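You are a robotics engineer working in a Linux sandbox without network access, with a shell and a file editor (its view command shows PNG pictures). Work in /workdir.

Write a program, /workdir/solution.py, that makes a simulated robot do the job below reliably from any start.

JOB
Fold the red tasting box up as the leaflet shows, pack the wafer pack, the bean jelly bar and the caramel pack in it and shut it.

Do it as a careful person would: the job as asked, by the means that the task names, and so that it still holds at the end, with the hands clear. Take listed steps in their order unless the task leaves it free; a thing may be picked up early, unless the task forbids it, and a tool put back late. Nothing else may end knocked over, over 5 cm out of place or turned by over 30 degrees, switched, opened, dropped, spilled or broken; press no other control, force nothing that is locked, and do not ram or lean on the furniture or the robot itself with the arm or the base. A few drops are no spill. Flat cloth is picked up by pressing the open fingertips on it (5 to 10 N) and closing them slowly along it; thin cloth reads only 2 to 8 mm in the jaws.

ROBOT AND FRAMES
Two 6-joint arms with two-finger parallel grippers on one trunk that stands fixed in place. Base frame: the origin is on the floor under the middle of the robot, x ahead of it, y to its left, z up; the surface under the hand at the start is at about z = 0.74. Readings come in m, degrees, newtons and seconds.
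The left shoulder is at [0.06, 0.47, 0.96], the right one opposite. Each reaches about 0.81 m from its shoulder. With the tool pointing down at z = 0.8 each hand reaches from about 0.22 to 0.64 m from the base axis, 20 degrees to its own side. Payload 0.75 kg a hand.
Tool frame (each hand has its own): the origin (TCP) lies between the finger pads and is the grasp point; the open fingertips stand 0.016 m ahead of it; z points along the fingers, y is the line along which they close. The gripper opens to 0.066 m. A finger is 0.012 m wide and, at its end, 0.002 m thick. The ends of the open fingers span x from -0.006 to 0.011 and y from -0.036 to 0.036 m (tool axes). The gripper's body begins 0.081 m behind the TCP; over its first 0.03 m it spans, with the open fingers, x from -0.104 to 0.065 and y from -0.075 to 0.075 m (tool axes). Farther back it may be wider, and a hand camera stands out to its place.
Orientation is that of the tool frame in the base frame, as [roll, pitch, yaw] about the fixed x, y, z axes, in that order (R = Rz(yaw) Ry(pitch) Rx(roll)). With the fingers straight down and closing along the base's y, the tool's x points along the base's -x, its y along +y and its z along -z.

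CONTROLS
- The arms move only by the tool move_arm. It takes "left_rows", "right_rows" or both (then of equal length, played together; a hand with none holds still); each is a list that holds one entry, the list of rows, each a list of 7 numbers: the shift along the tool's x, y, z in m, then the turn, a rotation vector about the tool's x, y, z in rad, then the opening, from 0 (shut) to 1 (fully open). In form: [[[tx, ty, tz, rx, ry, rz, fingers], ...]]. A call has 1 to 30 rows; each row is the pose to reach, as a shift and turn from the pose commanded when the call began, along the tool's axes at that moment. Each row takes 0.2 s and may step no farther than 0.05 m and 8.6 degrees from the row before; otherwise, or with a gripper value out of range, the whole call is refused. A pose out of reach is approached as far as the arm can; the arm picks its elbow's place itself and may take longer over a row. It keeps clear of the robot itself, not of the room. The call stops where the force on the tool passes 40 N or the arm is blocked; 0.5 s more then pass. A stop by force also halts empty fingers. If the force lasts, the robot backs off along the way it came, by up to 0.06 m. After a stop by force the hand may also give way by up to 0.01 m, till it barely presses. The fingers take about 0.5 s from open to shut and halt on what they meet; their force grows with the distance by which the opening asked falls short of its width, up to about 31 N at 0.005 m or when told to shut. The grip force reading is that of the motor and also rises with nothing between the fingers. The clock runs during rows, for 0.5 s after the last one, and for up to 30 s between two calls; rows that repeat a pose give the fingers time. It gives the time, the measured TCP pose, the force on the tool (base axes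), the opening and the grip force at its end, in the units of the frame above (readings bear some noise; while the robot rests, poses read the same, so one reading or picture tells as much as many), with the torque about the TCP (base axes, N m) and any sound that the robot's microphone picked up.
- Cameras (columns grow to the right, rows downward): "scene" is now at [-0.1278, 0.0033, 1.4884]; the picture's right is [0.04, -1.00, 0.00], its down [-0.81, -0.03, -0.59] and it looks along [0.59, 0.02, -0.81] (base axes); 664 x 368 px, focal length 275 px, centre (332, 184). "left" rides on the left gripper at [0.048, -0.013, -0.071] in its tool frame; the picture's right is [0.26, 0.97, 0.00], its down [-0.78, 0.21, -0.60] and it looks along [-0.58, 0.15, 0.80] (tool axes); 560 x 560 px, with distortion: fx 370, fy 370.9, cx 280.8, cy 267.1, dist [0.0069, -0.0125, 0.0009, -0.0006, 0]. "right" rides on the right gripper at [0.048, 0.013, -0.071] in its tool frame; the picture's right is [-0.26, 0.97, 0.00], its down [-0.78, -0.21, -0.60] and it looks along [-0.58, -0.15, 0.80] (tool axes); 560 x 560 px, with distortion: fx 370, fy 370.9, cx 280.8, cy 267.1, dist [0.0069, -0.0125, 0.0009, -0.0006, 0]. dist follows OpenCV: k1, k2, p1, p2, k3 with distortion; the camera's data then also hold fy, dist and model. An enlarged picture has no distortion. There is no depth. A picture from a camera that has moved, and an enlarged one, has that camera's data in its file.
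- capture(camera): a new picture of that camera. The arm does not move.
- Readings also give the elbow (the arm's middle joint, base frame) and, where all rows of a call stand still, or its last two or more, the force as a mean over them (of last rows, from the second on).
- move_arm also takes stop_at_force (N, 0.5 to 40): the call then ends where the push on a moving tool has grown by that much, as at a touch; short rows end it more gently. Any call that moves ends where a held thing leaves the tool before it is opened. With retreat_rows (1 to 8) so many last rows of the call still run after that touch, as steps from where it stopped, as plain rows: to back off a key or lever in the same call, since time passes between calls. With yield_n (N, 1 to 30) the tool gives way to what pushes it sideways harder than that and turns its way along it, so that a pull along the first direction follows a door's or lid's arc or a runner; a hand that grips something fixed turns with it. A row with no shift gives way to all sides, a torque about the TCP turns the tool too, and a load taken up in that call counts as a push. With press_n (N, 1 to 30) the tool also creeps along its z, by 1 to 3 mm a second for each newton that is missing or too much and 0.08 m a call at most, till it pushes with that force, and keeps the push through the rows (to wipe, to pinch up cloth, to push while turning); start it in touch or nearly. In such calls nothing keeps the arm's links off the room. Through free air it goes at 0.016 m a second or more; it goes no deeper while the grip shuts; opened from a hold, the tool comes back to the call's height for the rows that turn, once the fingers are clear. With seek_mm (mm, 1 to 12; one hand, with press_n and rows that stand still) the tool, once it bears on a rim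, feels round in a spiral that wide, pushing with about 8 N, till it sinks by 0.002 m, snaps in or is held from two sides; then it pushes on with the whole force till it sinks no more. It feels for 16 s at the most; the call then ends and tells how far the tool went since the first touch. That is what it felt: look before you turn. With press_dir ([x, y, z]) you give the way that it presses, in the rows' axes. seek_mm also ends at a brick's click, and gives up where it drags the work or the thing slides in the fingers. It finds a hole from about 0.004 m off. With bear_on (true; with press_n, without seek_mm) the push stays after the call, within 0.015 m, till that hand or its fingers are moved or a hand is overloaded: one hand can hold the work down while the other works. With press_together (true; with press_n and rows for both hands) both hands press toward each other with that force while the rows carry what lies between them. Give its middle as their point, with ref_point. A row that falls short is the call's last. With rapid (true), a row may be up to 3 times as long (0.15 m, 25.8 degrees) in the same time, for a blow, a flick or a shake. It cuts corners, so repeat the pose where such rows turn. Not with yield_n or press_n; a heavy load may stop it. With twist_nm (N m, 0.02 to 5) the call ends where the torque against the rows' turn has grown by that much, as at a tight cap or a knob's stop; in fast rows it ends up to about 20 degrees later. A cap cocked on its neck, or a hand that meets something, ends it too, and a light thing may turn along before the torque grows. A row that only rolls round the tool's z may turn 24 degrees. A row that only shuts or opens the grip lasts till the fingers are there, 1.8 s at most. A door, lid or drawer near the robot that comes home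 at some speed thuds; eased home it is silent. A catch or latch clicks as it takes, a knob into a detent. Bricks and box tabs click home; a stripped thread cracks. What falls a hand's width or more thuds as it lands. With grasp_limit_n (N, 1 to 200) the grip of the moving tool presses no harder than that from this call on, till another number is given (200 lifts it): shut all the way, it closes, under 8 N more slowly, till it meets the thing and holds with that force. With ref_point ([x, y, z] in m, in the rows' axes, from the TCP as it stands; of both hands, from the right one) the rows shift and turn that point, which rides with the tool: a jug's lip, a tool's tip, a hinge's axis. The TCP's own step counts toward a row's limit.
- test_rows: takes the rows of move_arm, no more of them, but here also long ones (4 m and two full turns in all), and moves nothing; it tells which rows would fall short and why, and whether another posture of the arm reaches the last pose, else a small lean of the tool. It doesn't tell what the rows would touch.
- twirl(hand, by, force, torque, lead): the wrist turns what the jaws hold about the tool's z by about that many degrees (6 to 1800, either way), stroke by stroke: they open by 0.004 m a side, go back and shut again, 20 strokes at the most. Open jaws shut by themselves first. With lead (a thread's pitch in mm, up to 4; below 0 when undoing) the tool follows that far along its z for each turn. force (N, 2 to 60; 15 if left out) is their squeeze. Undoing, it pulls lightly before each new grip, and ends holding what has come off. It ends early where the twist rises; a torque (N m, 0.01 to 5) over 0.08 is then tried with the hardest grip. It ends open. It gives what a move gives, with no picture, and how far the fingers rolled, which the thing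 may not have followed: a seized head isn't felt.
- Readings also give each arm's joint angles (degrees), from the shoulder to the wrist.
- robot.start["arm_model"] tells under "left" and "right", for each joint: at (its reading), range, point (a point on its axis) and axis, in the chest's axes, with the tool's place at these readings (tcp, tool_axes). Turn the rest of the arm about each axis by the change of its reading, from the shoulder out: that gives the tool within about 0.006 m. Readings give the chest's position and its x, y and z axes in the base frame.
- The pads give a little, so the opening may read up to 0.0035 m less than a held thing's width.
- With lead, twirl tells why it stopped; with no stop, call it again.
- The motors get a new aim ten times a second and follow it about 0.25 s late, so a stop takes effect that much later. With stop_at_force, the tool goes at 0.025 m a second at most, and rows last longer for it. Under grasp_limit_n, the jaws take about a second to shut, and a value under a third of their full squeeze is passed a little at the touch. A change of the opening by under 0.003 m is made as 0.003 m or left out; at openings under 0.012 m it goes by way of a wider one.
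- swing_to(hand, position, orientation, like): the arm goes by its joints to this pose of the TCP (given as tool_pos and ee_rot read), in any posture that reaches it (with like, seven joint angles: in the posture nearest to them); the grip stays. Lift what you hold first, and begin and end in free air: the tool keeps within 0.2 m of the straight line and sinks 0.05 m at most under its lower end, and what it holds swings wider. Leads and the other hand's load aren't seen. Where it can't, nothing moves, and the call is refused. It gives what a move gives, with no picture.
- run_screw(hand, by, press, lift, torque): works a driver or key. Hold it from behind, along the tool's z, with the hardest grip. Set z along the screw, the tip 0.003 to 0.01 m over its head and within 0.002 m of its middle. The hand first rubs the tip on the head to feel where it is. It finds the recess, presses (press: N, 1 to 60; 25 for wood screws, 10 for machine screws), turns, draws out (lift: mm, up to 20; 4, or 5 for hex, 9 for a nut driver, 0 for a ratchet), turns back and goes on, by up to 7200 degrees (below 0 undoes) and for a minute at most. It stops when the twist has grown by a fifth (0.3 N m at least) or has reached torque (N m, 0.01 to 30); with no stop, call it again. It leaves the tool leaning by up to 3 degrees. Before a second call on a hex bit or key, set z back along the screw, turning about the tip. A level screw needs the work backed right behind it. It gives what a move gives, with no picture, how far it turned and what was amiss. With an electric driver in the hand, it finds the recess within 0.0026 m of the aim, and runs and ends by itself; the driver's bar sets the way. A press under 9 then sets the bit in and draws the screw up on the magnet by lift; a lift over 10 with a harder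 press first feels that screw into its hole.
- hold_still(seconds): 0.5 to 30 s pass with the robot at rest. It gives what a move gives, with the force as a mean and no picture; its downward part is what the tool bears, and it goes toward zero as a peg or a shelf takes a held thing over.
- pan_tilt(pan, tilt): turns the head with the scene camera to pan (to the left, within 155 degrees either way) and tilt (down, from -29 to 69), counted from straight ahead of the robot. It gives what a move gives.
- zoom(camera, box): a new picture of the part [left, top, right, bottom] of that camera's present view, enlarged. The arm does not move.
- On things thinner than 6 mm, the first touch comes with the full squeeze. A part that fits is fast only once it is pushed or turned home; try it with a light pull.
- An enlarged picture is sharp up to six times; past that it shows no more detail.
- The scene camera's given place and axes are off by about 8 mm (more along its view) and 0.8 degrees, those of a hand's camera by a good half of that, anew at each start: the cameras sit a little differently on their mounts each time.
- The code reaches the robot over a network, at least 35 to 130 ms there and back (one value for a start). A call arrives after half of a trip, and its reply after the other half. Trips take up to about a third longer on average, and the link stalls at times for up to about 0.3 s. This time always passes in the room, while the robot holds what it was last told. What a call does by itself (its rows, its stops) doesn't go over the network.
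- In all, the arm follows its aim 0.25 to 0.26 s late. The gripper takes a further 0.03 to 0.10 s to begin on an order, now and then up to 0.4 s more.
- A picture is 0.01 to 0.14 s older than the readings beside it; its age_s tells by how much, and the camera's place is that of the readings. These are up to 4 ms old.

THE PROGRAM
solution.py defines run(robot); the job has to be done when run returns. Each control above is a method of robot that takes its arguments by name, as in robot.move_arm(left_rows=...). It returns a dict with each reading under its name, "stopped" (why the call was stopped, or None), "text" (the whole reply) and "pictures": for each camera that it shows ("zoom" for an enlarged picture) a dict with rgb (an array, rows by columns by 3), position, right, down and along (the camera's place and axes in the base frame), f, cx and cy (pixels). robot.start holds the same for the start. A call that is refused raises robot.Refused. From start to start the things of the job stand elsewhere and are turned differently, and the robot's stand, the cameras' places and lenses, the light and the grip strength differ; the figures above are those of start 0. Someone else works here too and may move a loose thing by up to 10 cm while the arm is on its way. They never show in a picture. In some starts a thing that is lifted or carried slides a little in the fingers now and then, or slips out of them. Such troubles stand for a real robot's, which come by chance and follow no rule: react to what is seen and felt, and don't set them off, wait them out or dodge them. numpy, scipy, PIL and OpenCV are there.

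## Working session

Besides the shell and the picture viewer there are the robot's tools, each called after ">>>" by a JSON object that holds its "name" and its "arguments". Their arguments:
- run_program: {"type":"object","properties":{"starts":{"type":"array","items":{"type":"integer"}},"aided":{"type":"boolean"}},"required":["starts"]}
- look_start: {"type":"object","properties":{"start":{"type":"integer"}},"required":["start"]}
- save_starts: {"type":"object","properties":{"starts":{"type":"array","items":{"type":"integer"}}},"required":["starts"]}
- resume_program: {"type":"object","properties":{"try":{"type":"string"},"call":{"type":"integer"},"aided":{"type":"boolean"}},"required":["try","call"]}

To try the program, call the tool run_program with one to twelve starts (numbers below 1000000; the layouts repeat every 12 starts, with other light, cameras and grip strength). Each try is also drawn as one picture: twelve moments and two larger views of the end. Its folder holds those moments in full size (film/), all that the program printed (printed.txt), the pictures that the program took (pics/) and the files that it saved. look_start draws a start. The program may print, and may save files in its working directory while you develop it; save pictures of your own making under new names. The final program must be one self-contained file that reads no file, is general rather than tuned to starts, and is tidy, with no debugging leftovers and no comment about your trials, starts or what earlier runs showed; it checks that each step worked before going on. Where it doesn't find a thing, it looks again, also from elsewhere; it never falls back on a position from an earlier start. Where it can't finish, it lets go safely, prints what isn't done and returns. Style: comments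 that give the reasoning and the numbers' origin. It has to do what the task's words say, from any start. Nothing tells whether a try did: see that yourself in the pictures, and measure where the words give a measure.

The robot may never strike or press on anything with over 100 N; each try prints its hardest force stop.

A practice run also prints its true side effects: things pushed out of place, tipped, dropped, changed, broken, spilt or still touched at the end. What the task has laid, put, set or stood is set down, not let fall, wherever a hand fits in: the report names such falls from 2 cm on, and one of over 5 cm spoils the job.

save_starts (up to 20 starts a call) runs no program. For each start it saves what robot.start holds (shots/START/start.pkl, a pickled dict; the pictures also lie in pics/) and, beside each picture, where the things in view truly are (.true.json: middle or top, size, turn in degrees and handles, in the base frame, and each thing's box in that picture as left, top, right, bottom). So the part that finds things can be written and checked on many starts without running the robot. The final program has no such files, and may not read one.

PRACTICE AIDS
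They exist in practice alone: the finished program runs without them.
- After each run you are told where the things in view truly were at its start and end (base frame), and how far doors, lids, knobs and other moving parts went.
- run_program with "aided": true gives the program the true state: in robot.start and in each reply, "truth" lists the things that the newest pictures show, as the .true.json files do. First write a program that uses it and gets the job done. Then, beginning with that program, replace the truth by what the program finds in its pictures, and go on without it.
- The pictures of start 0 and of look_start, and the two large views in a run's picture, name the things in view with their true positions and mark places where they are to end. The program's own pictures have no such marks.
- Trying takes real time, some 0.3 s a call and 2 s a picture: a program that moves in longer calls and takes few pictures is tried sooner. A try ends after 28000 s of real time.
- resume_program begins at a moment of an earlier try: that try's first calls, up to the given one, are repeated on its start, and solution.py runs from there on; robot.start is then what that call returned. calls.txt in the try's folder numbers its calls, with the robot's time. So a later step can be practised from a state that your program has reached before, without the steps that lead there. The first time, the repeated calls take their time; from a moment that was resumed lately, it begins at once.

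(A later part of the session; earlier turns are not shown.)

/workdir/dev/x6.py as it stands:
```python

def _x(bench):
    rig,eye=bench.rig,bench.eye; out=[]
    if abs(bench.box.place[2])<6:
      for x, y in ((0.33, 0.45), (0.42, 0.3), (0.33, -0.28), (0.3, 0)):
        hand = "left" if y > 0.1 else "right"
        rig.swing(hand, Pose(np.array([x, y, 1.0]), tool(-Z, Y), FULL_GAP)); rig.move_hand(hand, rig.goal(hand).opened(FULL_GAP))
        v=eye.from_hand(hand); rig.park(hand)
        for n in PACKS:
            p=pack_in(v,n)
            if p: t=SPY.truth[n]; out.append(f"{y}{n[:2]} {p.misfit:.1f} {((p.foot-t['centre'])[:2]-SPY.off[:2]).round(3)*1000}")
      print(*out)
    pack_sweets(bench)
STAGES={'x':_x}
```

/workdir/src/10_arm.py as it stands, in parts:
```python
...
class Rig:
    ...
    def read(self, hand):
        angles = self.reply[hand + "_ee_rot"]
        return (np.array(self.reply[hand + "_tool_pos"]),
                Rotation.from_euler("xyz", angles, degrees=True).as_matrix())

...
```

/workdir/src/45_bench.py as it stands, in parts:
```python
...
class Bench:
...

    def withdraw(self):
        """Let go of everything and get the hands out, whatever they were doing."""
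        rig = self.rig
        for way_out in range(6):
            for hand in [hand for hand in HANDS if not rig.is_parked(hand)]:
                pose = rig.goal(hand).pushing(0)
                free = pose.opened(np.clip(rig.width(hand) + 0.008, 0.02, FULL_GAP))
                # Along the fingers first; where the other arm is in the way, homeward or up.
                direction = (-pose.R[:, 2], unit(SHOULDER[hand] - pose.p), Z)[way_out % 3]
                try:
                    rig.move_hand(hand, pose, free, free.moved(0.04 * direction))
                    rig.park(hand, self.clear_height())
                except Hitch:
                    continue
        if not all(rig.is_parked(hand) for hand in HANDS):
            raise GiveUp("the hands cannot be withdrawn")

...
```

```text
The box is folded, packed and shut.
extra: {'put_in': 4}

start 204: the program ran to its end; ended at 233 s after 191 calls; force stops 0; side effects: none; picture: runs/061_start204/film.png
truly, at the start (base frame, m): red tasting box middle [0.473, -0.003, 0.741], turned 2.0 degrees; wafer pack middle [0.492, -0.274, 0.75], turned -8.0 degrees; red tasting box inside top [0.473, -0.001, 0.743], turned 2.0 degrees; bean jelly bar middle [0.348, -0.263, 0.75], turned 17.0 degrees; caramel pack middle [0.549, 0.433, 0.749], turned -29.0 degrees; red tasting box left back ear middle [0.353, 0.099, 0.741], turned to 0.0 degrees (shut 90.0, open 0.0); red tasting box left side middle [0.356, -0.007, 0.741], turned to 0.0 degrees (shut 90.0, open 0.0); red tasting box left lid wing middle [0.36, 0.204, 0.741], turned to 0.0 degrees (shut 90.0, open 0.0); red tasting box back wall middle [0.469, 0.103, 0.741], turned to -0.0 degrees (shut 90.0, open 0.0); red tasting box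 left front ear middle [0.36, -0.114, 0.741], turned to -0.0 degrees (shut 90.0, open 0.0); red tasting box inner wall middle [0.478, -0.165, 0.741], turned to 0.0 degrees (shut 90.0, open 0.0); red tasting box lid middle [0.466, 0.204, 0.741], turned to 0.0 degrees (shut 90.0, open 0.0); red tasting box wall top middle [0.477, -0.137, 0.741], turned to -0.0 degrees (shut 90.0, open 0.0); red tasting box front wall middle [0.476, -0.109, 0.741], turned to -0.0 degrees (shut 90.0, open 0.0); red tasting box lid flap middle [0.463, 0.3, 0.741], turned to 0.0 degrees (shut 90.0, open 0.0); red tasting box right back ear middle [0.585, 0.106, 0.741], turned to 0.0 degrees (shut 90.0, open 0.0)
truly, at the end (base frame, m): red tasting box middle [0.404, 0.012, 0.741], turned 0.0 degrees; wafer pack middle [0.354, 0.017, 0.753], turned 88.0 degrees; red tasting box inside top [0.404, 0.014, 0.743], turned 0.0 degrees; bean jelly bar middle [0.397, 0.018, 0.753], turned 90.0 degrees; caramel pack middle [0.447, 0.016, 0.752], turned -90.0 degrees; short divider middle [0.307, -0.47, 0.762], turned -90.0 degrees; short divider middle [0.343, -0.47, 0.762], turned -90.0 degrees; short divider middle [0.379, -0.47, 0.762], turned -90.0 degrees; short divider stand middle [0.343, -0.47, 0.748], turned -90.0 degrees; clear cover middle [0.52, -0.47, 0.775], turned -90.0 degrees; red tasting box lid flap middle [0.405, 0.316, 0.742], turned to 0.1 degrees (shut 90.0, open 0.0); red tasting box left lid wing middle [0.299, 0.223, 0.742], turned to 0.1 degrees (shut 90.0, open 0.0); red tasting box lid middle [0.405, 0.219, 0.742], turned to -0.0 degrees (shut 90.0, open 0.0); long divider middle [0.317, -0.76, 0.762], turned -90.0 degrees; long divider middle [0.353, -0.76, 0.762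], turned -90.0 degrees; long divider stand middle [0.335, -0.76, 0.748], turned -90.0 degrees
truly, parts that move: red tasting box left back ear turns from 90 (shut) to 0 (open) degrees: 0 at the start, 0 to 0.1 on the way, 0.1 at the end; red tasting box left side turns from 90 (shut) to 0 (open) degrees: 0 at the start, 0 to 0.1 on the way, 0.1 at the end; red tasting box left lid wing turns from 90 (shut) to 0 (open) degrees: 0 at the start, 0 to 0.1 on the way, 0.1 at the end; red tasting box back wall turns from 90 (shut) to 0 (open) degrees: -0 at the start, -0.1 to 0.1 on the way, 0 at the end; red tasting box left front ear turns from 90 (shut) to 0 (open) degrees: -0 at the start, -0 to 0.2 on the way, 0.2 at the end; red tasting box inner wall turns from 90 (shut) to 0 (open) degrees: 0 at the start, 0 to 0.1 on the way, 0.1 at the end; red tasting box lid turns from 90 (shut) to 0 (open) degrees: 0 at the start, -0.1 to 0.1 on the way, -0 at the end; red tasting box wall top turns from 90 (shut) to 0 (open) degrees: -0 at the start, -0 to -0 on the way, -0 at the end
0.45ca 0.5 [ 5. -2.] 0.3ca 0.6 [ 4. -1.] -0.28wa 0.5 [-2. -1.]
put_in: the wafer pack has slipped out; looking again
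The box is folded, packed and shut.
extra: {'put_in': 4}

start 205: the program ran to its end; ended at 223 s after 179 calls; force stops 0; side effects: none; picture: runs/061_start205/film.png
truly, at the start (base frame, m): red tasting box middle [0.407, -0.027, 0.741], turned -1.0 degrees; wafer pack middle [0.614, -0.233, 0.75], turned -3.0 degrees; red tasting box inside top [0.407, -0.025, 0.743], turned -1.0 degrees; bean jelly bar middle [0.329, -0.254, 0.75], turned -39.0 degrees; caramel pack middle [0.553, 0.384, 0.749], turned 27.0 degrees; red tasting box left back ear middle [0.292, 0.08, 0.741], turned to 0.0 degrees (shut 90.0, open 0.0); red tasting box back wall middle [0.408, 0.079, 0.741], turned to -0.0 degrees (shut 90.0, open 0.0); red tasting box left lid wing middle [0.304, 0.185, 0.741], turned to 0.0 degrees (shut 90.0, open 0.0); red tasting box lid middle [0.41, 0.18, 0.741], turned to 0.0 degrees (shut 90.0, open 0.0); red tasting box left side middle [0.291, -0.026, 0.741], turned to 0.0 degrees (shut 90.0, open 0.0); red tasting box left front ear middle [0.29, -0.133, 0.741], turned to -0.0 degrees (shut 90.0, open 0.0); red tasting box lid flap middle [0.411, 0.277, 0.741], turned to 0.0 degrees (shut 90.0, open 0.0); red tasting box front wall middle [0.406, -0.133, 0.741], turned to -0.0 degrees (shut 90.0, open 0.0); red tasting box wall top middle [0.405, -0.161, 0.741], turned to -0.0 degrees (shut 90.0, open 0.0); red tasting box right back ear middle [0.524, 0.077, 0.741], turned to 0.0 degrees (shut 90.0, open 0.0); red tasting box right lid wing middle [0.516, 0.182, 0.741], turned to 0.0 degrees (shut 90.0, open 0.0)
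truly, at the end (base frame, m): red tasting box middle [0.381, 0.002, 0.741], turned -1.0 degrees; wafer pack middle [0.33, 0.005, 0.753], turned 88.0 degrees; red tasting box inside top [0.381, 0.004, 0.743], turned -1.0 degrees; bean jelly bar middle [0.375, 0.009, 0.753], turned 90.0 degrees; caramel pack middle [0.426, 0.007, 0.752], turned -90.0 degrees; short divider middle [0.307, -0.47, 0.762], turned -90.0 degrees; short divider middle [0.343, -0.47, 0.762], turned -90.0 degrees; short divider middle [0.379, -0.47, 0.762], turned -90.0 degrees; short divider stand middle [0.343, -0.47, 0.748], turned -90.0 degrees; clear cover middle [0.52, -0.47, 0.775], turned -90.0 degrees; red tasting box lid flap middle [0.384, 0.306, 0.742], turned to 0.2 degrees (shut 90.0, open 0.0); red tasting box left lid wing middle [0.277, 0.214, 0.742], turned to 0.1 degrees (shut 90.0, open 0.0); red tasting box lid middle [0.383, 0.209, 0.742], turned to -0.0 degrees (shut 90.0, open 0.0); long divider middle [0.317, -0.76, 0.762], turned -90.0 degrees; long divider middle [0.353, -0.76, 0.762], turned -90.0 degrees; long divider stand middle [0.335, -0.76, 0.748], turned -90.0 degrees
truly, parts that move: red tasting box left back ear turns from 90 (shut) to 0 (open) degrees: 0 at the start, 0 to 0.1 on the way, 0.1 at the end; red tasting box back wall turns from 90 (shut) to 0 (open) degrees: -0 at the start, -0.1 to -0 on the way, 0 at the end; red tasting box left lid wing turns from 90 (shut) to 0 (open) degrees: 0 at the start, 0 to 0.1 on the way, 0.1 at the end; red tasting box lid turns from 90 (shut) to 0 (open) degrees: 0 at the start, 0 to 0.1 on the way, -0 at the end; red tasting box left side turns from 90 (shut) to 0 (open) degrees: 0 at the start, 0 to 0.1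 on the way, 0.1 at the end; red tasting box left front ear turns from 90 (shut) to 0 (open) degrees: -0 at the start, -0 to -0 on the way, 0 at the end; red tasting box lid flap turns from 90 (shut) to 0 (open) degrees: 0 at the start, 0 to 0.2 on the way, 0.2 at the end; red tasting box front wall turns from 90 (shut) to 0 (open) degrees: -0 at the start, -0 to 0.1 on the way, 0.1 at the end
0.45ca 1.0 [-6. -0.] 0.3ca 1.3 [-5. -1.] -0.28wa 0.4 [3. 2.] 0wa 0.8 [1. 0.] 0be 1.4 [ 0. -2.]
The box is folded, packed and shut.
extra: {}

start 206: the program ran to its end; ended at 304 s after 239 calls; force stops 1, the hardest at 40 N; side effects: none; picture: runs/061_start206/film.png
truly, at the start (base frame, m): red tasting box middle [0.452, 0.098, 0.741], turned 0.0 degrees; wafer pack middle [0.537, -0.266, 0.75], turned 5.0 degrees; red tasting box inside top [0.452, 0.1, 0.743], turned 0.0 degrees; bean jelly bar middle [0.379, -0.227, 0.75], turned -17.0 degrees; caramel pack middle [0.451, 0.53, 0.749], turned 34.0 degrees; red tasting box left front ear middle [0.336, -0.009, 0.741], turned to -0.0 degrees (shut 90.0, open 0.0); red tasting box left back ear middle [0.336, 0.204, 0.741], turned to 0.0 degrees (shut 90.0, open 0.0); red tasting box left side middle [0.336, 0.098, 0.741], turned to 0.0 degrees (shut 90.0, open 0.0); red tasting box back wall middle [0.452, 0.205, 0.741], turned to -0.0 degrees (shut 90.0, open 0.0); red tasting box left lid wing middle [0.346, 0.309, 0.741], turned to 0.0 degrees (shut 90.0, open 0.0); red tasting box inner wall middle [0.452, -0.063, 0.741], turned to 0.0 degrees (shut 90.0, open 0.0); red tasting box wall top middle [0.452, -0.036, 0.741], turned to -0.0 degrees (shut 90.0, open 0.0); red tasting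 box front wall middle [0.452, -0.008, 0.741], turned to -0.0 degrees (shut 90.0, open 0.0); red tasting box lid middle [0.451, 0.306, 0.741], turned to 0.0 degrees (shut 90.0, open 0.0); red tasting box right back ear middle [0.568, 0.204, 0.741], turned to 0.0 degrees (shut 90.0, open 0.0); red tasting box right side middle [0.568, 0.099, 0.741], turned to 0.0 degrees (shut 90.0, open 0.0)
truly, at the end (base frame, m): red tasting box middle [0.387, 0.02, 0.741], turned 1.0 degrees; wafer pack middle [0.338, 0.026, 0.753], turned 90.0 degrees; red tasting box inside top [0.387, 0.022, 0.743], turned 1.0 degrees; bean jelly bar middle [0.378, 0.029, 0.753], turned 90.0 degrees; caramel pack middle [0.432, 0.022, 0.752], turned -89.0 degrees; short divider middle [0.307, -0.47, 0.762], turned -90.0 degrees; short divider middle [0.343, -0.47, 0.762], turned -90.0 degrees; short divider middle [0.379, -0.47, 0.762], turned -90.0 degrees; short divider stand middle [0.343, -0.47, 0.748], turned -90.0 degrees; clear cover middle [0.52, -0.47, 0.775], turned -90.0 degrees; red tasting box lid flap middle [0.384, 0.324, 0.742], turned to 0.1 degrees (shut 90.0, open 0.0); red tasting box left lid wing middle [0.279, 0.23, 0.742], turned to 0.2 degrees (shut 90.0, open 0.0); red tasting box lid middle [0.385, 0.227, 0.741], turned to -0.0 degrees (shut 90.0, open 0.0); long divider middle [0.317, -0.76, 0.762], turned -90.0 degrees; long divider middle [0.353, -0.76, 0.762], turned -90.0 degrees; long divider stand middle [0.335, -0.76, 0.748], turned -90.0 degrees
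truly, parts that move: red tasting box left front ear turns from 90 (shut) to 0 (open) degrees: -0 at the start, -0 to 0.3 on the way, 0.3 at the end; red tasting box left back ear turns from 90 (shut) to 0 (open) degrees: 0 at the start, 0 to 0.1 on the way, 0.1 at the end; red tasting box left side turns from 90 (shut) to 0 (open) degrees: 0 at the start, 0 to 0.1 on the way, 0.1 at the end; red tasting box back wall turns from 90 (shut) to 0 (open) degrees: -0 at the start, -0 to -0 on the way, 0 at the end; red tasting box left lid wing turns from 90 (shut) to 0 (open) degrees: 0 at the start, 0 to 0.2 on the way, 0.2 at the end; red tasting box inner wall turns from 90 (shut) to 0 (open) degrees: 0 at the start, 0 to 0 on the way, 0 at the end; red tasting box wall top turns from 90 (shut) to 0 (open) degrees: -0 at the start, -0 to -0 on the way, -0 at the end; red tasting box front wall turns from 90 (shut) to 0 (open) degrees: -0 at the start, -0 to 0.1 on the way, 0.1 at the end
0.45ca 0.9 [ 2. -1.] 0.3ca 1.0 [ 3. -1.] -0.28wa 0.4 [ 2. -1.] -0.28be 0.9 [0. 2.]
put_in: the caramel pack has been moved; looking again
put_in: stopped in row 1 (left hand): the force on the tool passed its limit at 40 N (the readings are from after the stop); the commanded pose is now the measured one; looking again
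put_in: the caramel pack has slipped out; looking again
put_in: the wafer pack has slipped out; looking again
The box is folded, packed and shut.
extra: {'put_in': 7}

start 207: the program ran to its end; ended at 351 s after 291 calls; force stops 0; side effects: taster wafers was dropped, not set down; wafer pack was let fall 5 cm into its place; picture: runs/061_start207/film.png
truly, at the start (base frame, m): red tasting box middle [0.426, 0.019, 0.741], turned 23.0 degrees; wafer pack middle [0.552, -0.27, 0.75], turned 4.0 degrees; red tasting box inside top [0.426, 0.021, 0.743], turned 23.0 degrees; bean jelly bar middle [0.394, -0.242, 0.75], turned -25.0 degrees; caramel pack middle [0.487, 0.396, 0.749], turned -10.0 degrees; red tasting box lid middle [0.347, 0.21, 0.741], turned to -0.0 degrees (shut 90.0, open 0.0); red tasting box left lid wing middle [0.248, 0.173, 0.741], turned to 0.0 degrees (shut 90.0, open 0.0); red tasting box left front ear middle [0.36, -0.125, 0.741], turned to -0.0 degrees (shut 90.0, open 0.0); red tasting box back wall middle [0.386, 0.117, 0.741], turned to -0.0 degrees (shut 90.0, open 0.0); red tasting box left back ear middle [0.279, 0.072, 0.741], turned to 0.0 degrees (shut 90.0, open 0.0); red tasting box left side middle [0.319, -0.025, 0.741], turned to 0.0 degrees (shut 90.0, open 0.0); red tasting box lid flap middle [0.31, 0.3, 0.741], turned to 0.0 degrees (shut 90.0, open 0.0); red tasting box right lid wing middle [0.443, 0.254, 0.741], turned to 0.0 degrees (shut 90.0, open 0.0); red tasting box front wall middle [0.467, -0.079, 0.741], turned to -0.0 degrees (shut 90.0, open 0.0); red tasting box wall top middle [0.478, -0.105, 0.741], turned to -0.0 degrees (shut 90.0, open 0.0); red tasting box right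 back ear middle [0.493, 0.161, 0.741], turned to 0.0 degrees (shut 90.0, open 0.0)
truly, at the end (base frame, m): red tasting box middle [0.391, 0.018, 0.741], turned 4.0 degrees; wafer pack middle [0.355, -0.034, 0.764], turned 94.0 degrees; bean jelly bar middle [0.386, 0.024, 0.753], turned 93.0 degrees; caramel pack middle [0.434, 0.022, 0.752], turned -86.0 degrees; short divider middle [0.307, -0.47, 0.762], turned -90.0 degrees; short divider middle [0.343, -0.47, 0.762], turned -90.0 degrees; short divider middle [0.379, -0.47, 0.762], turned -90.0 degrees; short divider stand middle [0.343, -0.47, 0.748], turned -90.0 degrees; red tasting box lid flap middle [0.371, 0.321, 0.742], turned to 0.2 degrees (shut 90.0, open 0.0); clear cover middle [0.52, -0.47, 0.775], turned -90.0 degrees; red tasting box left lid wing middle [0.271, 0.221, 0.742], turned to 0.2 degrees (shut 90.0, open 0.0); red tasting box lid middle [0.377, 0.225, 0.741], turned to -0.0 degrees (shut 90.0, open 0.0); long divider middle [0.317, -0.76, 0.762], turned -90.0 degrees; long divider middle [0.353, -0.76, 0.762], turned -90.0 degrees; red tasting box right lid wing middle [0.483, 0.235, 0.742], turned to 0.3 degrees (shut 90.0, open 0.0); long divider stand middle [0.335, -0.76, 0.748], turned -90.0 degrees
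truly, parts that move: red tasting box lid turns from 90 (shut) to 0 (open) degrees: -0 at the start, -0 to -0 on the way, -0 at the end; red tasting box left lid wing turns from 90 (shut) to 0 (open) degrees: 0 at the start, 0 to 0.2 on the way, 0.2 at the end; red tasting box left front ear turns from 90 (shut) to 0 (open) degrees: -0 at the start, -0 to 0.1 on the way, 0.1 at the end; red tasting box back wall turns from 90 (shut) to 0 (open) degrees: -0 at the start, -0.1 to -0 on the way, 0 at the end; red tasting box left back ear turns from 90 (shut) to 0 (open) degrees: 0 at the start, 0 to 0.1 on the way, 0.1 at the end; red tasting box left side turns from 90 (shut) to 0 (open) degrees: 0 at the start, 0 to 0.1 on the way, 0.1 at the end; red tasting box lid flap turns from 90 (shut) to 0 (open) degrees: 0 at the start, 0 to 0.2 on the way, 0.2 at the end; red tasting box right lid wing turns from 90 (shut) to 0 (open) degrees: 0 at the start, 0 to 0.3 on the way, 0.3 at the end
put_in: the box has been moved; looking again
put_in: stopped in row 12 (right hand): the held thing left the tool; the commanded pose is now the measured one; looking again
put_in: the box has been moved; looking again
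put_in: stopped in row 12 (right hand): the held thing left the tool; the commanded pose is now the measured one; looking again
put_in: the wafer pack is not in sight; looking again
Stopped: packing the wafer pack has not worked. Not done: x.
extra: {'put_in': 8}

start 208: the program ran to its end; ended at 258 s after 206 calls; force stops 0; side effects: none; picture: runs/061_start208/film.png
truly, at the start (base frame, m): red tasting box middle [0.427, 0.09, 0.741], turned 20.0 degrees; wafer pack middle [0.466, -0.214, 0.75], turned 3.0 degrees; red tasting box inside top [0.426, 0.092, 0.743], turned 20.0 degrees; bean jelly bar middle [0.321, -0.263, 0.75], turned 3.0 degrees; caramel pack middle [0.577, 0.488, 0.749], turned 0.0 degrees; red tasting box left front ear middle [0.354, -0.05, 0.741], turned to -0.0 degrees (shut 90.0, open 0.0); red tasting box left side middle [0.318, 0.051, 0.741], turned to 0.0 degrees (shut 90.0, open 0.0); red tasting box wall top middle [0.472, -0.036, 0.741], turned to -0.0 degrees (shut 90.0, open 0.0); red tasting box front wall middle [0.463, -0.01, 0.741], turned to -0.0 degrees (shut 90.0, open 0.0); red tasting box inner wall middle [0.482, -0.062, 0.741], turned to 0.0 degrees (shut 90.0, open 0.0); red tasting box back wall middle [0.391, 0.19, 0.741], turned to -0.0 degrees (shut 90.0, open 0.0); red tasting box lid middle [0.357, 0.285, 0.741], turned to 0.0 degrees (shut 90.0, open 0.0); red tasting box left lid wing middle [0.256, 0.252, 0.741], turned to 0.0 degrees (shut 90.0, open 0.0); red tasting box left back ear middle [0.282, 0.15, 0.741], turned to 0.0 degrees (shut 90.0, open 0.0); red tasting box right lid wing middle [0.455, 0.324, 0.741], turned to 0.0 degrees (shut 90.0, open 0.0); red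 tasting box right back ear middle [0.5, 0.229, 0.741], turned to 0.0 degrees (shut 90.0, open 0.0)
truly, at the end (base frame, m): red tasting box middle [0.397, 0.021, 0.741], turned 3.0 degrees; wafer pack middle [0.346, 0.01, 0.753], turned 93.0 degrees; red tasting box inside top [0.397, 0.022, 0.743], turned 3.0 degrees; bean jelly bar middle [0.394, 0.032, 0.753], turned 92.0 degrees; caramel pack middle [0.439, 0.027, 0.752], turned -87.0 degrees; short divider middle [0.307, -0.47, 0.762], turned -90.0 degrees; short divider middle [0.343, -0.47, 0.762], turned -90.0 degrees; short divider middle [0.379, -0.47, 0.762], turned -90.0 degrees; short divider stand middle [0.343, -0.47, 0.748], turned -90.0 degrees; red tasting box lid flap middle [0.38, 0.324, 0.742], turned to 0.2 degrees (shut 90.0, open 0.0); clear cover middle [0.52, -0.47, 0.775], turned -90.0 degrees; red tasting box left lid wing middle [0.28, 0.225, 0.742], turned to 0.4 degrees (shut 90.0, open 0.0); red tasting box lid middle [0.385, 0.227, 0.742], turned to -0.0 degrees (shut 90.0, open 0.0); long divider middle [0.317, -0.76, 0.762], turned -90.0 degrees; long divider middle [0.353, -0.76, 0.762], turned -90.0 degrees; red tasting box right lid wing middle [0.491, 0.237, 0.742], turned to 0.2 degrees (shut 90.0, open 0.0)
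truly, parts that move: red tasting box left front ear turns from 90 (shut) to 0 (open) degrees: -0 at the start, -0 to 0.1 on the way, 0.1 at the end; red tasting box left side turns from 90 (shut) to 0 (open) degrees: 0 at the start, 0 to 0.1 on the way, 0.1 at the end; red tasting box wall top turns from 90 (shut) to 0 (open) degrees: -0 at the start, -0.1 to -0 on the way, -0.1 at the end; red tasting box front wall turns from 90 (shut) to 0 (open) degrees: -0 at the start, -0 to 0.2 on the way, 0.2 at the end; red tasting box inner wall turns from 90 (shut) to 0 (open) degrees: 0 at the start, 0 to 0.1 on the way, 0.1 at the end; red tasting box back wall turns from 90 (shut) to 0 (open) degrees: -0 at the start, -0 to -0 on the way, 0 at the end; red tasting box lid turns from 90 (shut) to 0 (open) degrees: 0 at the start, 0 to 0 on the way, -0 at the end; red tasting box left lid wing turns from 90 (shut) to 0 (open) degrees: 0 at the start, 0 to 0.5 on the way, 0.4 at the end
put_in: the box has been moved; looking again
put_in: the box has been moved; looking again
The box is folded, packed and shut.
extra: {'put_in': 5}

start 209: the program ran to its end; ended at 230 s after 192 calls; force stops 0; side effects: none; picture: runs/061_start209/film.png
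truly, at the start (base frame, m): red tasting box middle [0.399, 0.015, 0.741], turned -6.0 degrees; wafer pack middle [0.604, -0.246, 0.75], turned 32.0 degrees; red tasting box inside top [0.399, 0.017, 0.743], turned -6.0 degrees; bean jelly bar middle [0.367, -0.227, 0.75], turned -24.0 degrees; caramel pack middle [0.348, 0.454, 0.749], turned -6.0 degrees; red tasting box left back ear middle [0.295, 0.132, 0.741], turned to 0.0 degrees (shut 90.0, open 0.0); red tasting box left lid wing middle [0.316, 0.235, 0.741], turned to 0.0 degrees (shut 90.0, open 0.0); red tasting box back wall middle [0.41, 0.121, 0.741], turned to -0.0 degrees (shut 90.0, open 0.0); red tasting box lid middle [0.421, 0.221, 0.741], turned to 0.0 degrees (shut 90.0, open 0.0); red tasting box inner wall middle [0.383, -0.146, 0.741], turned to 0.0 degrees (shut 90.0, open 0.0); red tasting box wall top middle [0.385, -0.118, 0.741], turned to -0.0 degrees (shut 90.0, open 0.0); red tasting box left side middle [0.284, 0.027, 0.741], turned to 0.0 degrees (shut 90.0, open 0.0); red tasting box left front ear middle [0.273, -0.08, 0.741], turned to -0.0 degrees (shut 90.0, open 0.0); red tasting box front wall middle [0.388, -0.091, 0.741], turned to -0.0 degrees (shut 90.0, open 0.0); red tasting box lid flap middle [0.431, 0.317, 0.741], turned to 0.0 degrees (shut 90.0, open 0.0); red tasting box right back ear middle [0.525, 0.108, 0.741], turned to 0.0 degrees (shut 90.0, open 0.0)
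truly, at the end (base frame, m): red tasting box middle [0.382, 0.008, 0.741], turned -3.0 degrees; wafer pack middle [0.332, 0.011, 0.753], turned 87.0 degrees; red tasting box inside top [0.382, 0.01, 0.743], turned -3.0 degrees; bean jelly bar middle [0.374, 0.014, 0.753], turned 89.0 degrees; caramel pack middle [0.426, 0.008, 0.752], turned -93.0 degrees; short divider middle [0.307, -0.47, 0.762], turned -90.0 degrees; short divider middle [0.343, -0.47, 0.762], turned -90.0 degrees; short divider middle [0.379, -0.47, 0.762], turned -90.0 degrees; short divider stand middle [0.343, -0.47, 0.748], turned -90.0 degrees; clear cover middle [0.52, -0.47, 0.775], turned -90.0 degrees; red tasting box lid flap middle [0.397, 0.312, 0.742], turned to 0.1 degrees (shut 90.0, open 0.0); red tasting box left lid wing middle [0.287, 0.224, 0.742], turned to 0.1 degrees (shut 90.0, open 0.0); red tasting box lid middle [0.392, 0.215, 0.741], turned to -0.0 degrees (shut 90.0, open 0.0); long divider middle [0.317, -0.76, 0.762], turned -90.0 degrees; long divider middle [0.353, -0.76, 0.762], turned -90.0 degrees; long divider stand middle [0.335, -0.76, 0.748], turned -90.0 degrees
truly, parts that move: red tasting box left back ear turns from 90 (shut) to 0 (open) degrees: 0 at the start, 0 to 0 on the way, 0 at the end; red tasting box left lid wing turns from 90 (shut) to 0 (open) degrees: 0 at the start, 0 to 0.1 on the way, 0.1 at the end; red tasting box back wall turns from 90 (shut) to 0 (open) degrees: -0 at the start, -0 to -0 on the way, 0 at the end; red tasting box lid turns from 90 (shut) to 0 (open) degrees: 0 at the start, 0 to 0 on the way, -0 at the end; red tasting box inner wall turns from 90 (shut) to 0 (open) degrees: 0 at the start, 0 to 0.1 on the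 way, 0.1 at the end; red tasting box wall top turns from 90 (shut) to 0 (open) degrees: -0 at the start, -0.1 to -0 on the way, -0.1 at the end; red tasting box left side turns from 90 (shut) to 0 (open) degrees: 0 at the start, 0 to 0 on the way, 0 at the end; red tasting box left front ear turns from 90 (shut) to 0 (open) degrees: -0 at the start, -0 to -0 on the way, 0 at the end
0.45ca 0.5 [-3. -2.] -0.28wa 0.5 [7. 1.] -0.28be 1.0 [5. 2.] 0be 2.1 [ 3. -7.]
put_in: the wafer pack has slipped out; looking again
The box is folded, packed and shut.
extra: {'put_in': 4}

start 210: the program ran to its end; ended at 207 s after 178 calls; force stops 0; side effects: none; picture: runs/061_start210/film.png
truly, at the start (base frame, m): red tasting box middle [0.391, 0.013, 0.741], turned -5.0 degrees; wafer pack middle [0.537, -0.281, 0.75], turned 23.0 degrees; red tasting box inside top [0.391, 0.015, 0.743], turned -5.0 degrees; bean jelly bar middle [0.369, -0.228, 0.75], turned -17.0 degrees; caramel pack middle [0.39, 0.424, 0.749], turned 25.0 degrees; red tasting box left back ear middle [0.284, 0.128, 0.741], turned to 0.0 degrees (shut 90.0, open 0.0); red tasting box back wall middle [0.399, 0.119, 0.741], turned to -0.0 degrees (shut 90.0, open 0.0); red tasting box left lid wing middle [0.303, 0.231, 0.741], turned to 0.0 degrees (shut 90.0, open 0.0); red tasting box lid middle [0.408, 0.22, 0.741], turned to 0.0 degrees (shut 90.0, open 0.0); red tasting box left side middle [0.275, 0.023, 0.741], turned to 0.0 degrees (shut 90.0, open 0.0); red tasting box right back ear middle [0.515, 0.109, 0.741], turned to 0.0 degrees (shut 90.0, open 0.0); red tasting box right lid wing middle [0.514, 0.214, 0.741], turned to 0.0 degrees (shut 90.0, open 0.0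); red tasting box lid flap middle [0.416, 0.316, 0.741], turned to 0.0 degrees (shut 90.0, open 0.0); red tasting box inner wall middle [0.378, -0.148, 0.741], turned to 0.0 degrees (shut 90.0, open 0.0); red tasting box right side middle [0.507, 0.003, 0.741], turned to 0.0 degrees (shut 90.0, open 0.0); red tasting box wall top middle [0.38, -0.121, 0.741], turned to -0.0 degrees (shut 90.0, open 0.0)
truly, at the end (base frame, m): red tasting box middle [0.382, 0.014, 0.741], turned -2.0 degrees; wafer pack middle [0.329, 0.018, 0.753], turned 86.0 degrees; red tasting box inside top [0.382, 0.015, 0.743], turned -2.0 degrees; bean jelly bar middle [0.374, 0.023, 0.753], turned 89.0 degrees; caramel pack middle [0.426, 0.014, 0.752], turned -92.0 degrees; short divider middle [0.307, -0.47, 0.762], turned -90.0 degrees; short divider middle [0.343, -0.47, 0.762], turned -90.0 degrees; short divider middle [0.379, -0.47, 0.762], turned -90.0 degrees; short divider stand middle [0.343, -0.47, 0.748], turned -90.0 degrees; clear cover middle [0.52, -0.47, 0.775], turned -90.0 degrees; red tasting box lid flap middle [0.395, 0.317, 0.742], turned to 0.1 degrees (shut 90.0, open 0.0); red tasting box left lid wing middle [0.285, 0.228, 0.742], turned to 0.1 degrees (shut 90.0, open 0.0); red tasting box lid middle [0.391, 0.221, 0.742], turned to -0.0 degrees (shut 90.0, open 0.0); long divider middle [0.317, -0.76, 0.762], turned -90.0 degrees; long divider middle [0.353, -0.76, 0.762], turned -90.0 degrees; long divider stand middle [0.335, -0.76, 0.748], turned -90.0 degrees
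truly, parts that move: red tasting box left back ear turns from 90 (shut) to 0 (open) degrees: 0 at the start, 0 to 0.1 on the way, 0.1 at the end; red tasting box back wall turns from 90 (shut) to 0 (open) degrees: -0 at the start, -0 to -0 on the way, 0 at the end; red tasting box left lid wing turns from 90 (shut) to 0 (open) degrees: 0 at the start, 0 to 0.1 on the way, 0.1 at the end; red tasting box lid turns from 90 (shut) to 0 (open) degrees: 0 at the start, 0 to 0 on the way, -0 at the end; red tasting box left side turns from 90 (shut) to 0 (open) degrees: 0 at the start, 0 to 0 on the way, 0 at the end; red tasting box right back ear turns from 90 (shut) to 0 (open) degrees: 0 at the start, 0 to 0 on the way, 0 at the end; red tasting box right lid wing turns from 90 (shut) to 0 (open) degrees: 0 at the start, 0 to 0.1 on the way, 0.1 at the end; red tasting box lid flap turns from 90 (shut) to 0 (open) degrees: 0 at the start, 0 to 0.1 on the way, 0.1 at the end
0.45ca 1.1 [ 0. -1.] 0.3ca 1.2 [0. 1.] -0.28wa 0.6 [ 0. -1.] -0.28be 1.0 [-0.  1.] 0be 1.5 [ 2. -6.]
The box is folded, packed and shut.
extra: {}

start 211: the program ran to its end; ended at 223 s after 173 calls; force stops 0; side effects: none; picture: runs/061_start211/film.png
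truly, at the start (base frame, m): red tasting box middle [0.435, 0.021, 0.741], turned 18.0 degrees; wafer pack middle [0.709, -0.142, 0.75], turned 9.0 degrees; red tasting box inside top [0.434, 0.023, 0.743], turned 18.0 degrees; bean jelly bar middle [0.45, -0.267, 0.75], turned 6.0 degrees; caramel pack middle [0.437, 0.456, 0.749], turned 37.0 degrees; red tasting box left front ear middle [0.358, -0.117, 0.741], turned to -0.0 degrees (shut 90.0, open 0.0); red tasting box left side middle [0.324, -0.015, 0.741], turned to 0.0 degrees (shut 90.0, open 0.0); red tasting box front wall middle [0.468, -0.08, 0.741], turned to -0.0 degrees (shut 90.0, open 0.0); red tasting box wall top middle [0.476, -0.106, 0.741], turned to -0.0 degrees (shut 90.0, open 0.0); red tasting box inner wall middle [0.485, -0.132, 0.741], turned to -0.0 degrees (shut 90.0, open 0.0); red tasting box left back ear middle [0.291, 0.085, 0.741], turned to 0.0 degrees (shut 90.0, open 0.0); red tasting box left lid wing middle [0.268, 0.188, 0.741], turned to 0.0 degrees (shut 90.0, open 0.0); red tasting box back wall middle [0.401, 0.122, 0.741], turned to -0.0 degrees (shut 90.0, open 0.0); red tasting box lid middle [0.37, 0.218, 0.741], turned to -0.0 degrees (shut 90.0, open 0.0); red tasting box right front ear middle [0.578, -0.045, 0.741], turned to -0.0 degrees (shut 90.0, open 0.0); red tasting box right side middle [0.545, 0.058, 0.741], turned to 0.0 degrees (shut 90.0, open 0.0)
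truly, at the end (base frame, m): red tasting box middle [0.389, 0.014, 0.741], turned 5.0 degrees; wafer pack middle [0.337, 0.01, 0.753], turned 92.0 degrees; red tasting box inside top [0.389, 0.016, 0.743], turned 5.0 degrees; bean jelly bar middle [0.384, 0.017, 0.753], turned 95.0 degrees; caramel pack middle [0.433, 0.02, 0.752], turned -85.0 degrees; short divider middle [0.357, -0.47, 0.762], turned -90.0 degrees; short divider middle [0.393, -0.47, 0.762], turned -90.0 degrees; short divider stand middle [0.393, -0.47, 0.748], turned -90.0 degrees; short divider middle [0.429, -0.47, 0.762], turned -90.0 degrees; red tasting box lid flap middle [0.365, 0.317, 0.742], turned to 0.1 degrees (shut 90.0, open 0.0); clear cover middle [0.57, -0.47, 0.775], turned -90.0 degrees; red tasting box left lid wing middle [0.267, 0.216, 0.742], turned to 0.0 degrees (shut 90.0, open 0.0); red tasting box lid middle [0.373, 0.221, 0.741], turned to -0.0 degrees (shut 90.0, open 0.0); red tasting box right lid wing middle [0.478, 0.232, 0.742], turned to 0.1 degrees (shut 90.0, open 0.0); long divider middle [0.367, -0.76, 0.762], turned -90.0 degrees; long divider middle [0.403, -0.76, 0.762], turned -90.0 degrees
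truly, parts that move: red tasting box left front ear turns from 90 (shut) to 0 (open) degrees: -0 at the start, -0 to -0 on the way, 0 at the end; red tasting box left side turns from 90 (shut) to 0 (open) degrees: 0 at the start, 0 to 0 on the way, 0 at the end; red tasting box front wall turns from 90 (shut) to 0 (open) degrees: -0 at the start, -0 to -0 on the way, 0 at the end; red tasting box wall top turns from 90 (shut) to 0 (open) degrees: -0 at the start, -0.1 to -0 on the way, -0.1 at the end; red tasting box inner wall turns from 90 (shut) to 0 (open) degrees: -0 at the start, -0 to 0.1 on the way, 0.1 at the end; red tasting box left back ear turns from 90 (shut) to 0 (open) degrees: 0 at the start, 0 to 0 on the way, 0 at the end; red tasting box left lid wing turns from 90 (shut) to 0 (open) degrees: 0 at the start, 0 to 0 on the way, 0 at the end; red tasting box back wall turns from 90 (shut) to 0 (open) degrees: -0 at the start, -0 to -0 on the way, 0 at the end
The box is folded, packed and shut.
extra: {}

start 212: the program ran to its end; ended at 191 s after 162 calls; force stops 0; side effects: none; picture: runs/061_start212/film.png
truly, at the start (base frame, m): red tasting box middle [0.419, 0.088, 0.741], turned 32.0 degrees; wafer pack middle [0.517, -0.252, 0.75], turned 23.0 degrees; red tasting box inside top [0.418, 0.09, 0.743], turned 32.0 degrees; bean jelly bar middle [0.332, -0.246, 0.75], turned 10.0 degrees; caramel pack middle [0.497, 0.413, 0.749], turned 17.0 degrees; red tasting box left front ear middle [0.378, -0.065, 0.741], turned to -0.0 degrees (shut 90.0, open 0.0); red tasting box inner wall middle [0.505, -0.049, 0.741], turned to -0.0 degrees (shut 90.0, open 0.0); red tasting box wall top middle [0.49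, -0.025, 0.741], turned to -0.0 degrees (shut 90.0, open 0.0); red tasting box right back ear middle [0.461, 0.239, 0.741], turned to 0.0 degrees (shut 90.0, open 0.0); red tasting box front wall middle [0.476, -0.002, 0.741], turned to -0.0 degrees (shut 90.0, open 0.0); red tasting box right lid wing middle [0.396, 0.323, 0.741], turned to 0.0 degrees (shut 90.0, open 0.0); red tasting box back wall middle [0.362, 0.178, 0.741], turned to -0.0 degrees (shut 90.0, open 0.0); red tasting box lid middle [0.308, 0.264, 0.741], turned to -0.0 degrees (shut 90.0, open 0.0); red tasting box left side middle [0.321, 0.026, 0.741], turned to 0.0 degrees (shut 90.0, open 0.0); red tasting box right side middle [0.517, 0.15, 0.741], turned to 0.0 degrees (shut 90.0, open 0.0); red tasting box lid flap middle [0.257, 0.345, 0.741], turned to 0.0 degrees (shut 90.0, open 0.0)
truly, at the end (base frame, m): red tasting box middle [0.394, 0.016, 0.741], turned 6.0 degrees; wafer pack middle [0.34, 0.015, 0.753], turned 93.0 degrees; red tasting box inside top [0.394, 0.017, 0.743], turned 6.0 degrees; bean jelly bar middle [0.389, 0.024, 0.753], turned 94.0 degrees; caramel pack middle [0.437, 0.024, 0.752], turned -84.0 degrees; short divider middle [0.307, -0.47, 0.762], turned -90.0 degrees; short divider middle [0.343, -0.47, 0.762], turned -90.0 degrees; short divider middle [0.379, -0.47, 0.762], turned -90.0 degrees; short divider stand middle [0.343, -0.47, 0.748], turned -90.0 degrees; red tasting box lid flap middle [0.362, 0.318, 0.742], turned to 0.2 degrees (shut 90.0, open 0.0); clear cover middle [0.52, -0.47, 0.775], turned -90.0 degrees; red tasting box lid middle [0.372, 0.222, 0.741], turned to -0.0 degrees (shut 90.0, open 0.0); red tasting box left lid wing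 middle [0.266, 0.214, 0.742], turned to 0.2 degrees (shut 90.0, open 0.0); red tasting box right lid wing middle [0.477, 0.236, 0.742], turned to 0.2 degrees (shut 90.0, open 0.0); long divider middle [0.317, -0.76, 0.762], turned -90.0 degrees; long divider middle [0.353, -0.76, 0.762], turned -90.0 degrees
truly, parts that move: red tasting box left front ear turns from 90 (shut) to 0 (open) degrees: -0 at the start, -0 to -0 on the way, 0 at the end; red tasting box inner wall turns from 90 (shut) to 0 (open) degrees: -0 at the start, -0 to 0.1 on the way, 0.1 at the end; red tasting box wall top turns from 90 (shut) to 0 (open) degrees: -0 at the start, -0.1 to -0 on the way, -0.1 at the end; red tasting box right back ear turns from 90 (shut) to 0 (open) degrees: 0 at the start, 0 to 0.2 on the way, 0.2 at the end; red tasting box front wall turns from 90 (shut) to 0 (open) degrees: -0 at the start, -0 to -0 on the way, 0 at the end; red tasting box right lid wing turns from 90 (shut) to 0 (open) degrees: 0 at the start, 0 to 0.2 on the way, 0.2 at the end; red tasting box back wall turns from 90 (shut) to 0 (open) degrees: -0 at the start, -0 to -0 on the way, 0 at the end; red tasting box lid turns from 90 (shut) to 0 (open) degrees: -0 at the start, -0 to -0 on the way, -0 at the end
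The box is folded, packed and shut.
extra: {}
```

```bash
cd /workdir; cat > pl.py <<'E'
# pl.py RUN_START [max attempts] : compact put_in logs (only attempts with trouble unless 'all')
import sys,re
for a in sys.argv[1:]:
    if a=='all': continue
    T=open(f'/workdir/runs/{a}/log.txt').read().split('== ')
    for t in T:
        if not t.startswith('put_in'): continue
        if 'all' not in sys.argv and 'withdraw' not in t and 'stopped' not in t: continue
        n=t.split("'")[1][:2]; print(a,n)
        for l in t.split('\n')[1:]:
            if re.search('park|^cpu|^##',l) or not l: continue
            p=l.split(' | '); pk=re.search(n+r'-?\d\S+',p[2]) if len(p)>2 else None
            if 'window' in l and not pk: continue
            print('  ',p[0].replace('send<',''),pk[0] if pk else '',' '.join(re.findall(r'(?:stopped|heard): .{0,50}',l)))
E
python3 pl.py 061_start201 061_start204 061_start209 061_start206 061_start207 061_start208
```

```text
061_start201 wa
   177 swing<put_in R e-2,1,-1 w39.8 g0.0 F14  
   178 put_in R e-2,0,-1 w66.0 g0.1 F4  
   180 grip R e0,2,13 w65.1 g0.0 F24 wa330,21,13,85 
   181 grip R e9,2,12 w48.1 g5.6 F14 wa338,21,14,87 
   182 put_in R e6,1,5 w28.1 g0.1 F18 wa337,15,13,86 
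   183 put_in R e0,-1,1 w0.0 g12.1 F17  
   184 withdraw R e1,0,1 w20.0 g0.1 F5  
061_start204 wa
   181 swing<put_in R e-2,1,-1 w39.8 g0.2 F15  
   182 put_in R e-2,0,2 w66.0 g0.0 F3  
   184 grip R e0,2,12 w65.4 g0.1 F18 wa350,21,13,88 
   185 grip R e7,3,12 w46.9 g5.0 F16 wa357,21,14,90 
   186 put_in R e3,1,2 w23.0 g0.0 F14 wa354,17,13,88 
   187 put_in R e-1,2,-2 w0.0 g6.0 F12  
   188 withdraw R e-2,2,-3 w20.0 g0.0 F5  
061_start209 wa
   182 swing<put_in R e-3,1,-1 w39.9 g0.0 F14  
   183 put_in R e-3,2,0 w65.7 g0.1 F4  
   185 grip R e-2,2,12 w65.2 g0.0 F19 wa327,14,13,86 
   186 grip R e5,3,12 w47.1 g5.0 F15 wa334,15,14,89 
   187 put_in R e2,0,1 w35.9 g0.0 F5 wa332,11,13,87 
   188 put_in R e2,0,-1 w0.0 g0.1 F11  
   189 withdraw R e2,1,0 w19.9 g0.0 F9  
061_start206 ca
   175 swing<put_in L e-1,0,0 w20.3 g0.1 F8  
   176 put_in L e-2,-1,-1 w66.0 g0.1 F4 ca471,591,9,37 
   178 withdraw L e-3,-1,0 w66.0 g0.0 F6  
061_start206 ca
   185 swing<put_in L e2,-11,1 w66.0 g0.1 F18  
   186 put_in L e5,-18,3 w66.0 g0.0 F13  
   188 grip L e4,-17,11 w66.0 g0.0 F40  
   189 grip L e3,-16,12 w63.4 g1.1 F6 ca472,591,9,37 stopped: stopped in row 1 (left hand): the force on the too
   190 withdraw L e5,1,8 w66.0 g0.0 F5 ca472,592,9,37 
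061_start206 ca
   197 swing<put_in L e2,-12,2 w66.0 g0.0 F17  
   198 put_in L e6,-17,1 w66.0 g0.1 F12  
   200 grip L e5,-17,11 w66.0 g0.0 F36  
   201 grip L e5,-16,11 w39.2 g4.9 F37 ca478,582,9,37 
   202 put_in L e-2,-19,-12 w25.8 g0.0 F20 ca478,581,9,37 
   203 put_in L e109,192,16 w0.0 g9.4 F16  
   204 put_in L e10,9,-2 w0.0 g9.5 F24  
   205 withdraw L e9,10,-1 w20.0 g0.1 F6  
061_start206 wa
   229 swing<put_in R e-3,1,-1 w39.8 g0.0 F15  
   230 put_in R e-1,2,-1 w66.0 g0.1 F3  
   232 grip R e0,4,13 w65.5 g0.1 F14 wa332,27,13,87 
   233 grip R e7,3,12 w50.3 g3.5 F11 wa339,26,13,90 
   234 put_in R e2,-1,6 w18.4 g0.2 F4 wa338,26,13,90 
   235 put_in R e0,-5,-1 w0.0 g25.3 F19  
   236 withdraw R e1,-4,0 w20.0 g0.0 F5  
061_start207 wa
   187 swing<put_in R e-2,2,-1 w39.8 g0.0 F14  
   188 put_in R e-3,1,1 w66.0 g0.1 F3  
   190 grip R e-1,3,12 w65.3 g0.0 F18 wa332,20,13,93 
   191 grip R e0,4,10 w45.3 g6.7 F15 wa333,20,13,93 
   192 put_in R e-1,1,0 w45.5 g3.8 F6 wa331,18,33,93 
   193 put_in R e1,-2,-2 w45.5 g3.9 F18 wa354,14,75,93 
   194 window<has_moved wa354,13,74,93 
   195 put_in R e1,-4,-2 w45.5 g4.3 F15 wa334,12,31,93 
   196 set_down R e2,-2,-1 w45.8 g4.2 F10 wa335,14,13,92 
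   197 set_down R e1,-1,2 w51.5 g0.1 F4 wa335,13,13,92 
   198 withdraw R e1,-1,0 w59.6 g0.0 F5  
061_start207 wa
   204 swing<put_in R e-3,1,0 w59.6 g0.1 F13  
   205 put_in R e-2,1,0 w65.5 g0.0 F4  
   207 grip R e-2,1,12 w65.1 g0.0 F21 wa335,13,13,92 
   208 grip R e3,2,12 w45.3 g6.1 F13 wa340,14,13,92 
   209 put_in R e1,1,1 w45.3 g6.0 F7 wa338,13,33,92 
   210 put_in R e0,-2,-2 w45.3 g5.8 F18 wa356,16,73,93 
   212 put_in R e41,-126,27 w26.0 g0.1 F2 wa399,-149,13,96 stopped: stopped in row 12 (right hand): the held thing lef
   213 withdraw R e4,4,13 w33.8 g0.1 F5  
061_start207 wa
   220 swing<put_in R e-1,1,0 w33.8 g0.0 F9  
   221 put_in R e-1,1,-1 w66.0 g0.0 F3  
   223 grip R e-1,1,0 w66.0 g0.0 F4  
   224 grip R e-2,-1,-2 w45.5 g3.4 F5 wa399,-149,14,96 
   225 put_in R e-1,1,1 w45.5 g4.0 F7 wa401,-147,47,96 
   226 put_in R e-1,-3,1 w45.5 g3.6 F17 wa355,18,89,94 
   227 window<has_moved wa355,18,90,94 
   228 put_in R e-1,-4,1 w45.5 g4.1 F11 wa401,-153,46,96 
   229 set_down R e-2,-4,-2 w45.5 g4.2 F8 wa399,-153,14,96 
   230 set_down R e1,-1,0 w51.5 g0.1 F5 wa399,-153,13,96 
   231 withdraw R e0,-1,0 w59.6 g0.0 F5  
061_start207 wa
   237 swing<put_in R e-1,1,0 w59.6 g0.1 F9  
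   238 put_in R e-1,1,0 w65.5 g0.0 F3  
   240 grip R e-1,0,1 w65.5 g0.0 F4  
   241 grip R e-1,1,0 w45.3 g5.6 F4 wa400,-153,13,96 
   242 put_in R e0,0,0 w45.3 g5.1 F7 wa401,-153,43,95 
   243 put_in R e2,1,0 w29.4 g0.0 F11 wa355,-34,24,94t34 stopped: stopped in row 12 (right hand): the held thing lef
   244 withdraw R e1,3,17 w37.3 g0.1 F8  
061_start208 wa
   176 swing<put_in R e-3,1,0 w39.9 g0.1 F13  
   177 put_in R e-2,1,0 w65.7 g0.0 F3  
   179 grip R e0,3,13 w64.8 g0.2 F14 wa337,17,13,94 
   180 grip R e7,4,12 w46.8 g4.0 F11 wa345,17,14,93 
   181 put_in R e2,0,0 w45.6 g3.1 F6 wa340,13,31,93 
   182 put_in R e1,0,-1 w45.6 g3.8 F18 wa358,14,73,93 
   184 put_in R e0,-3,-1 w45.6 g3.1 F15 wa338,10,31,93 
   185 set_down R e1,0,2 w45.6 g4.1 F10 wa339,11,13,93 
   186 set_down R e2,0,2 w51.6 g0.0 F6 wa340,11,13,93 
   187 withdraw R e2,0,2 w59.7 g0.0 F5  
061_start208 wa
   193 swing<put_in R e-3,2,-1 w59.7 g0.0 F14  
   194 put_in R e-3,0,1 w63.6 g0.1 F3  
   196 grip R e0,5,12 w65.1 g0.1 F16 wa343,16,13,94 
   197 grip R e1,5,10 w45.3 g5.6 F12 wa344,16,13,93 
   198 put_in R e0,3,2 w45.3 g5.5 F13 wa343,14,35,93 
   199 put_in R e3,-2,-3 w45.3 g5.4 F18 wa362,15,73,93 
   201 put_in R e3,-2,-2 w45.3 g5.1 F16 wa346,8,31,93 
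   202 set_down R e4,1,2 w45.6 g5.7 F9 wa346,10,13,93 
   203 set_down R e2,0,-1 w51.6 g0.0 F6  
   204 withdraw R e4,-2,-1 w59.7 g0.0 F5  
```

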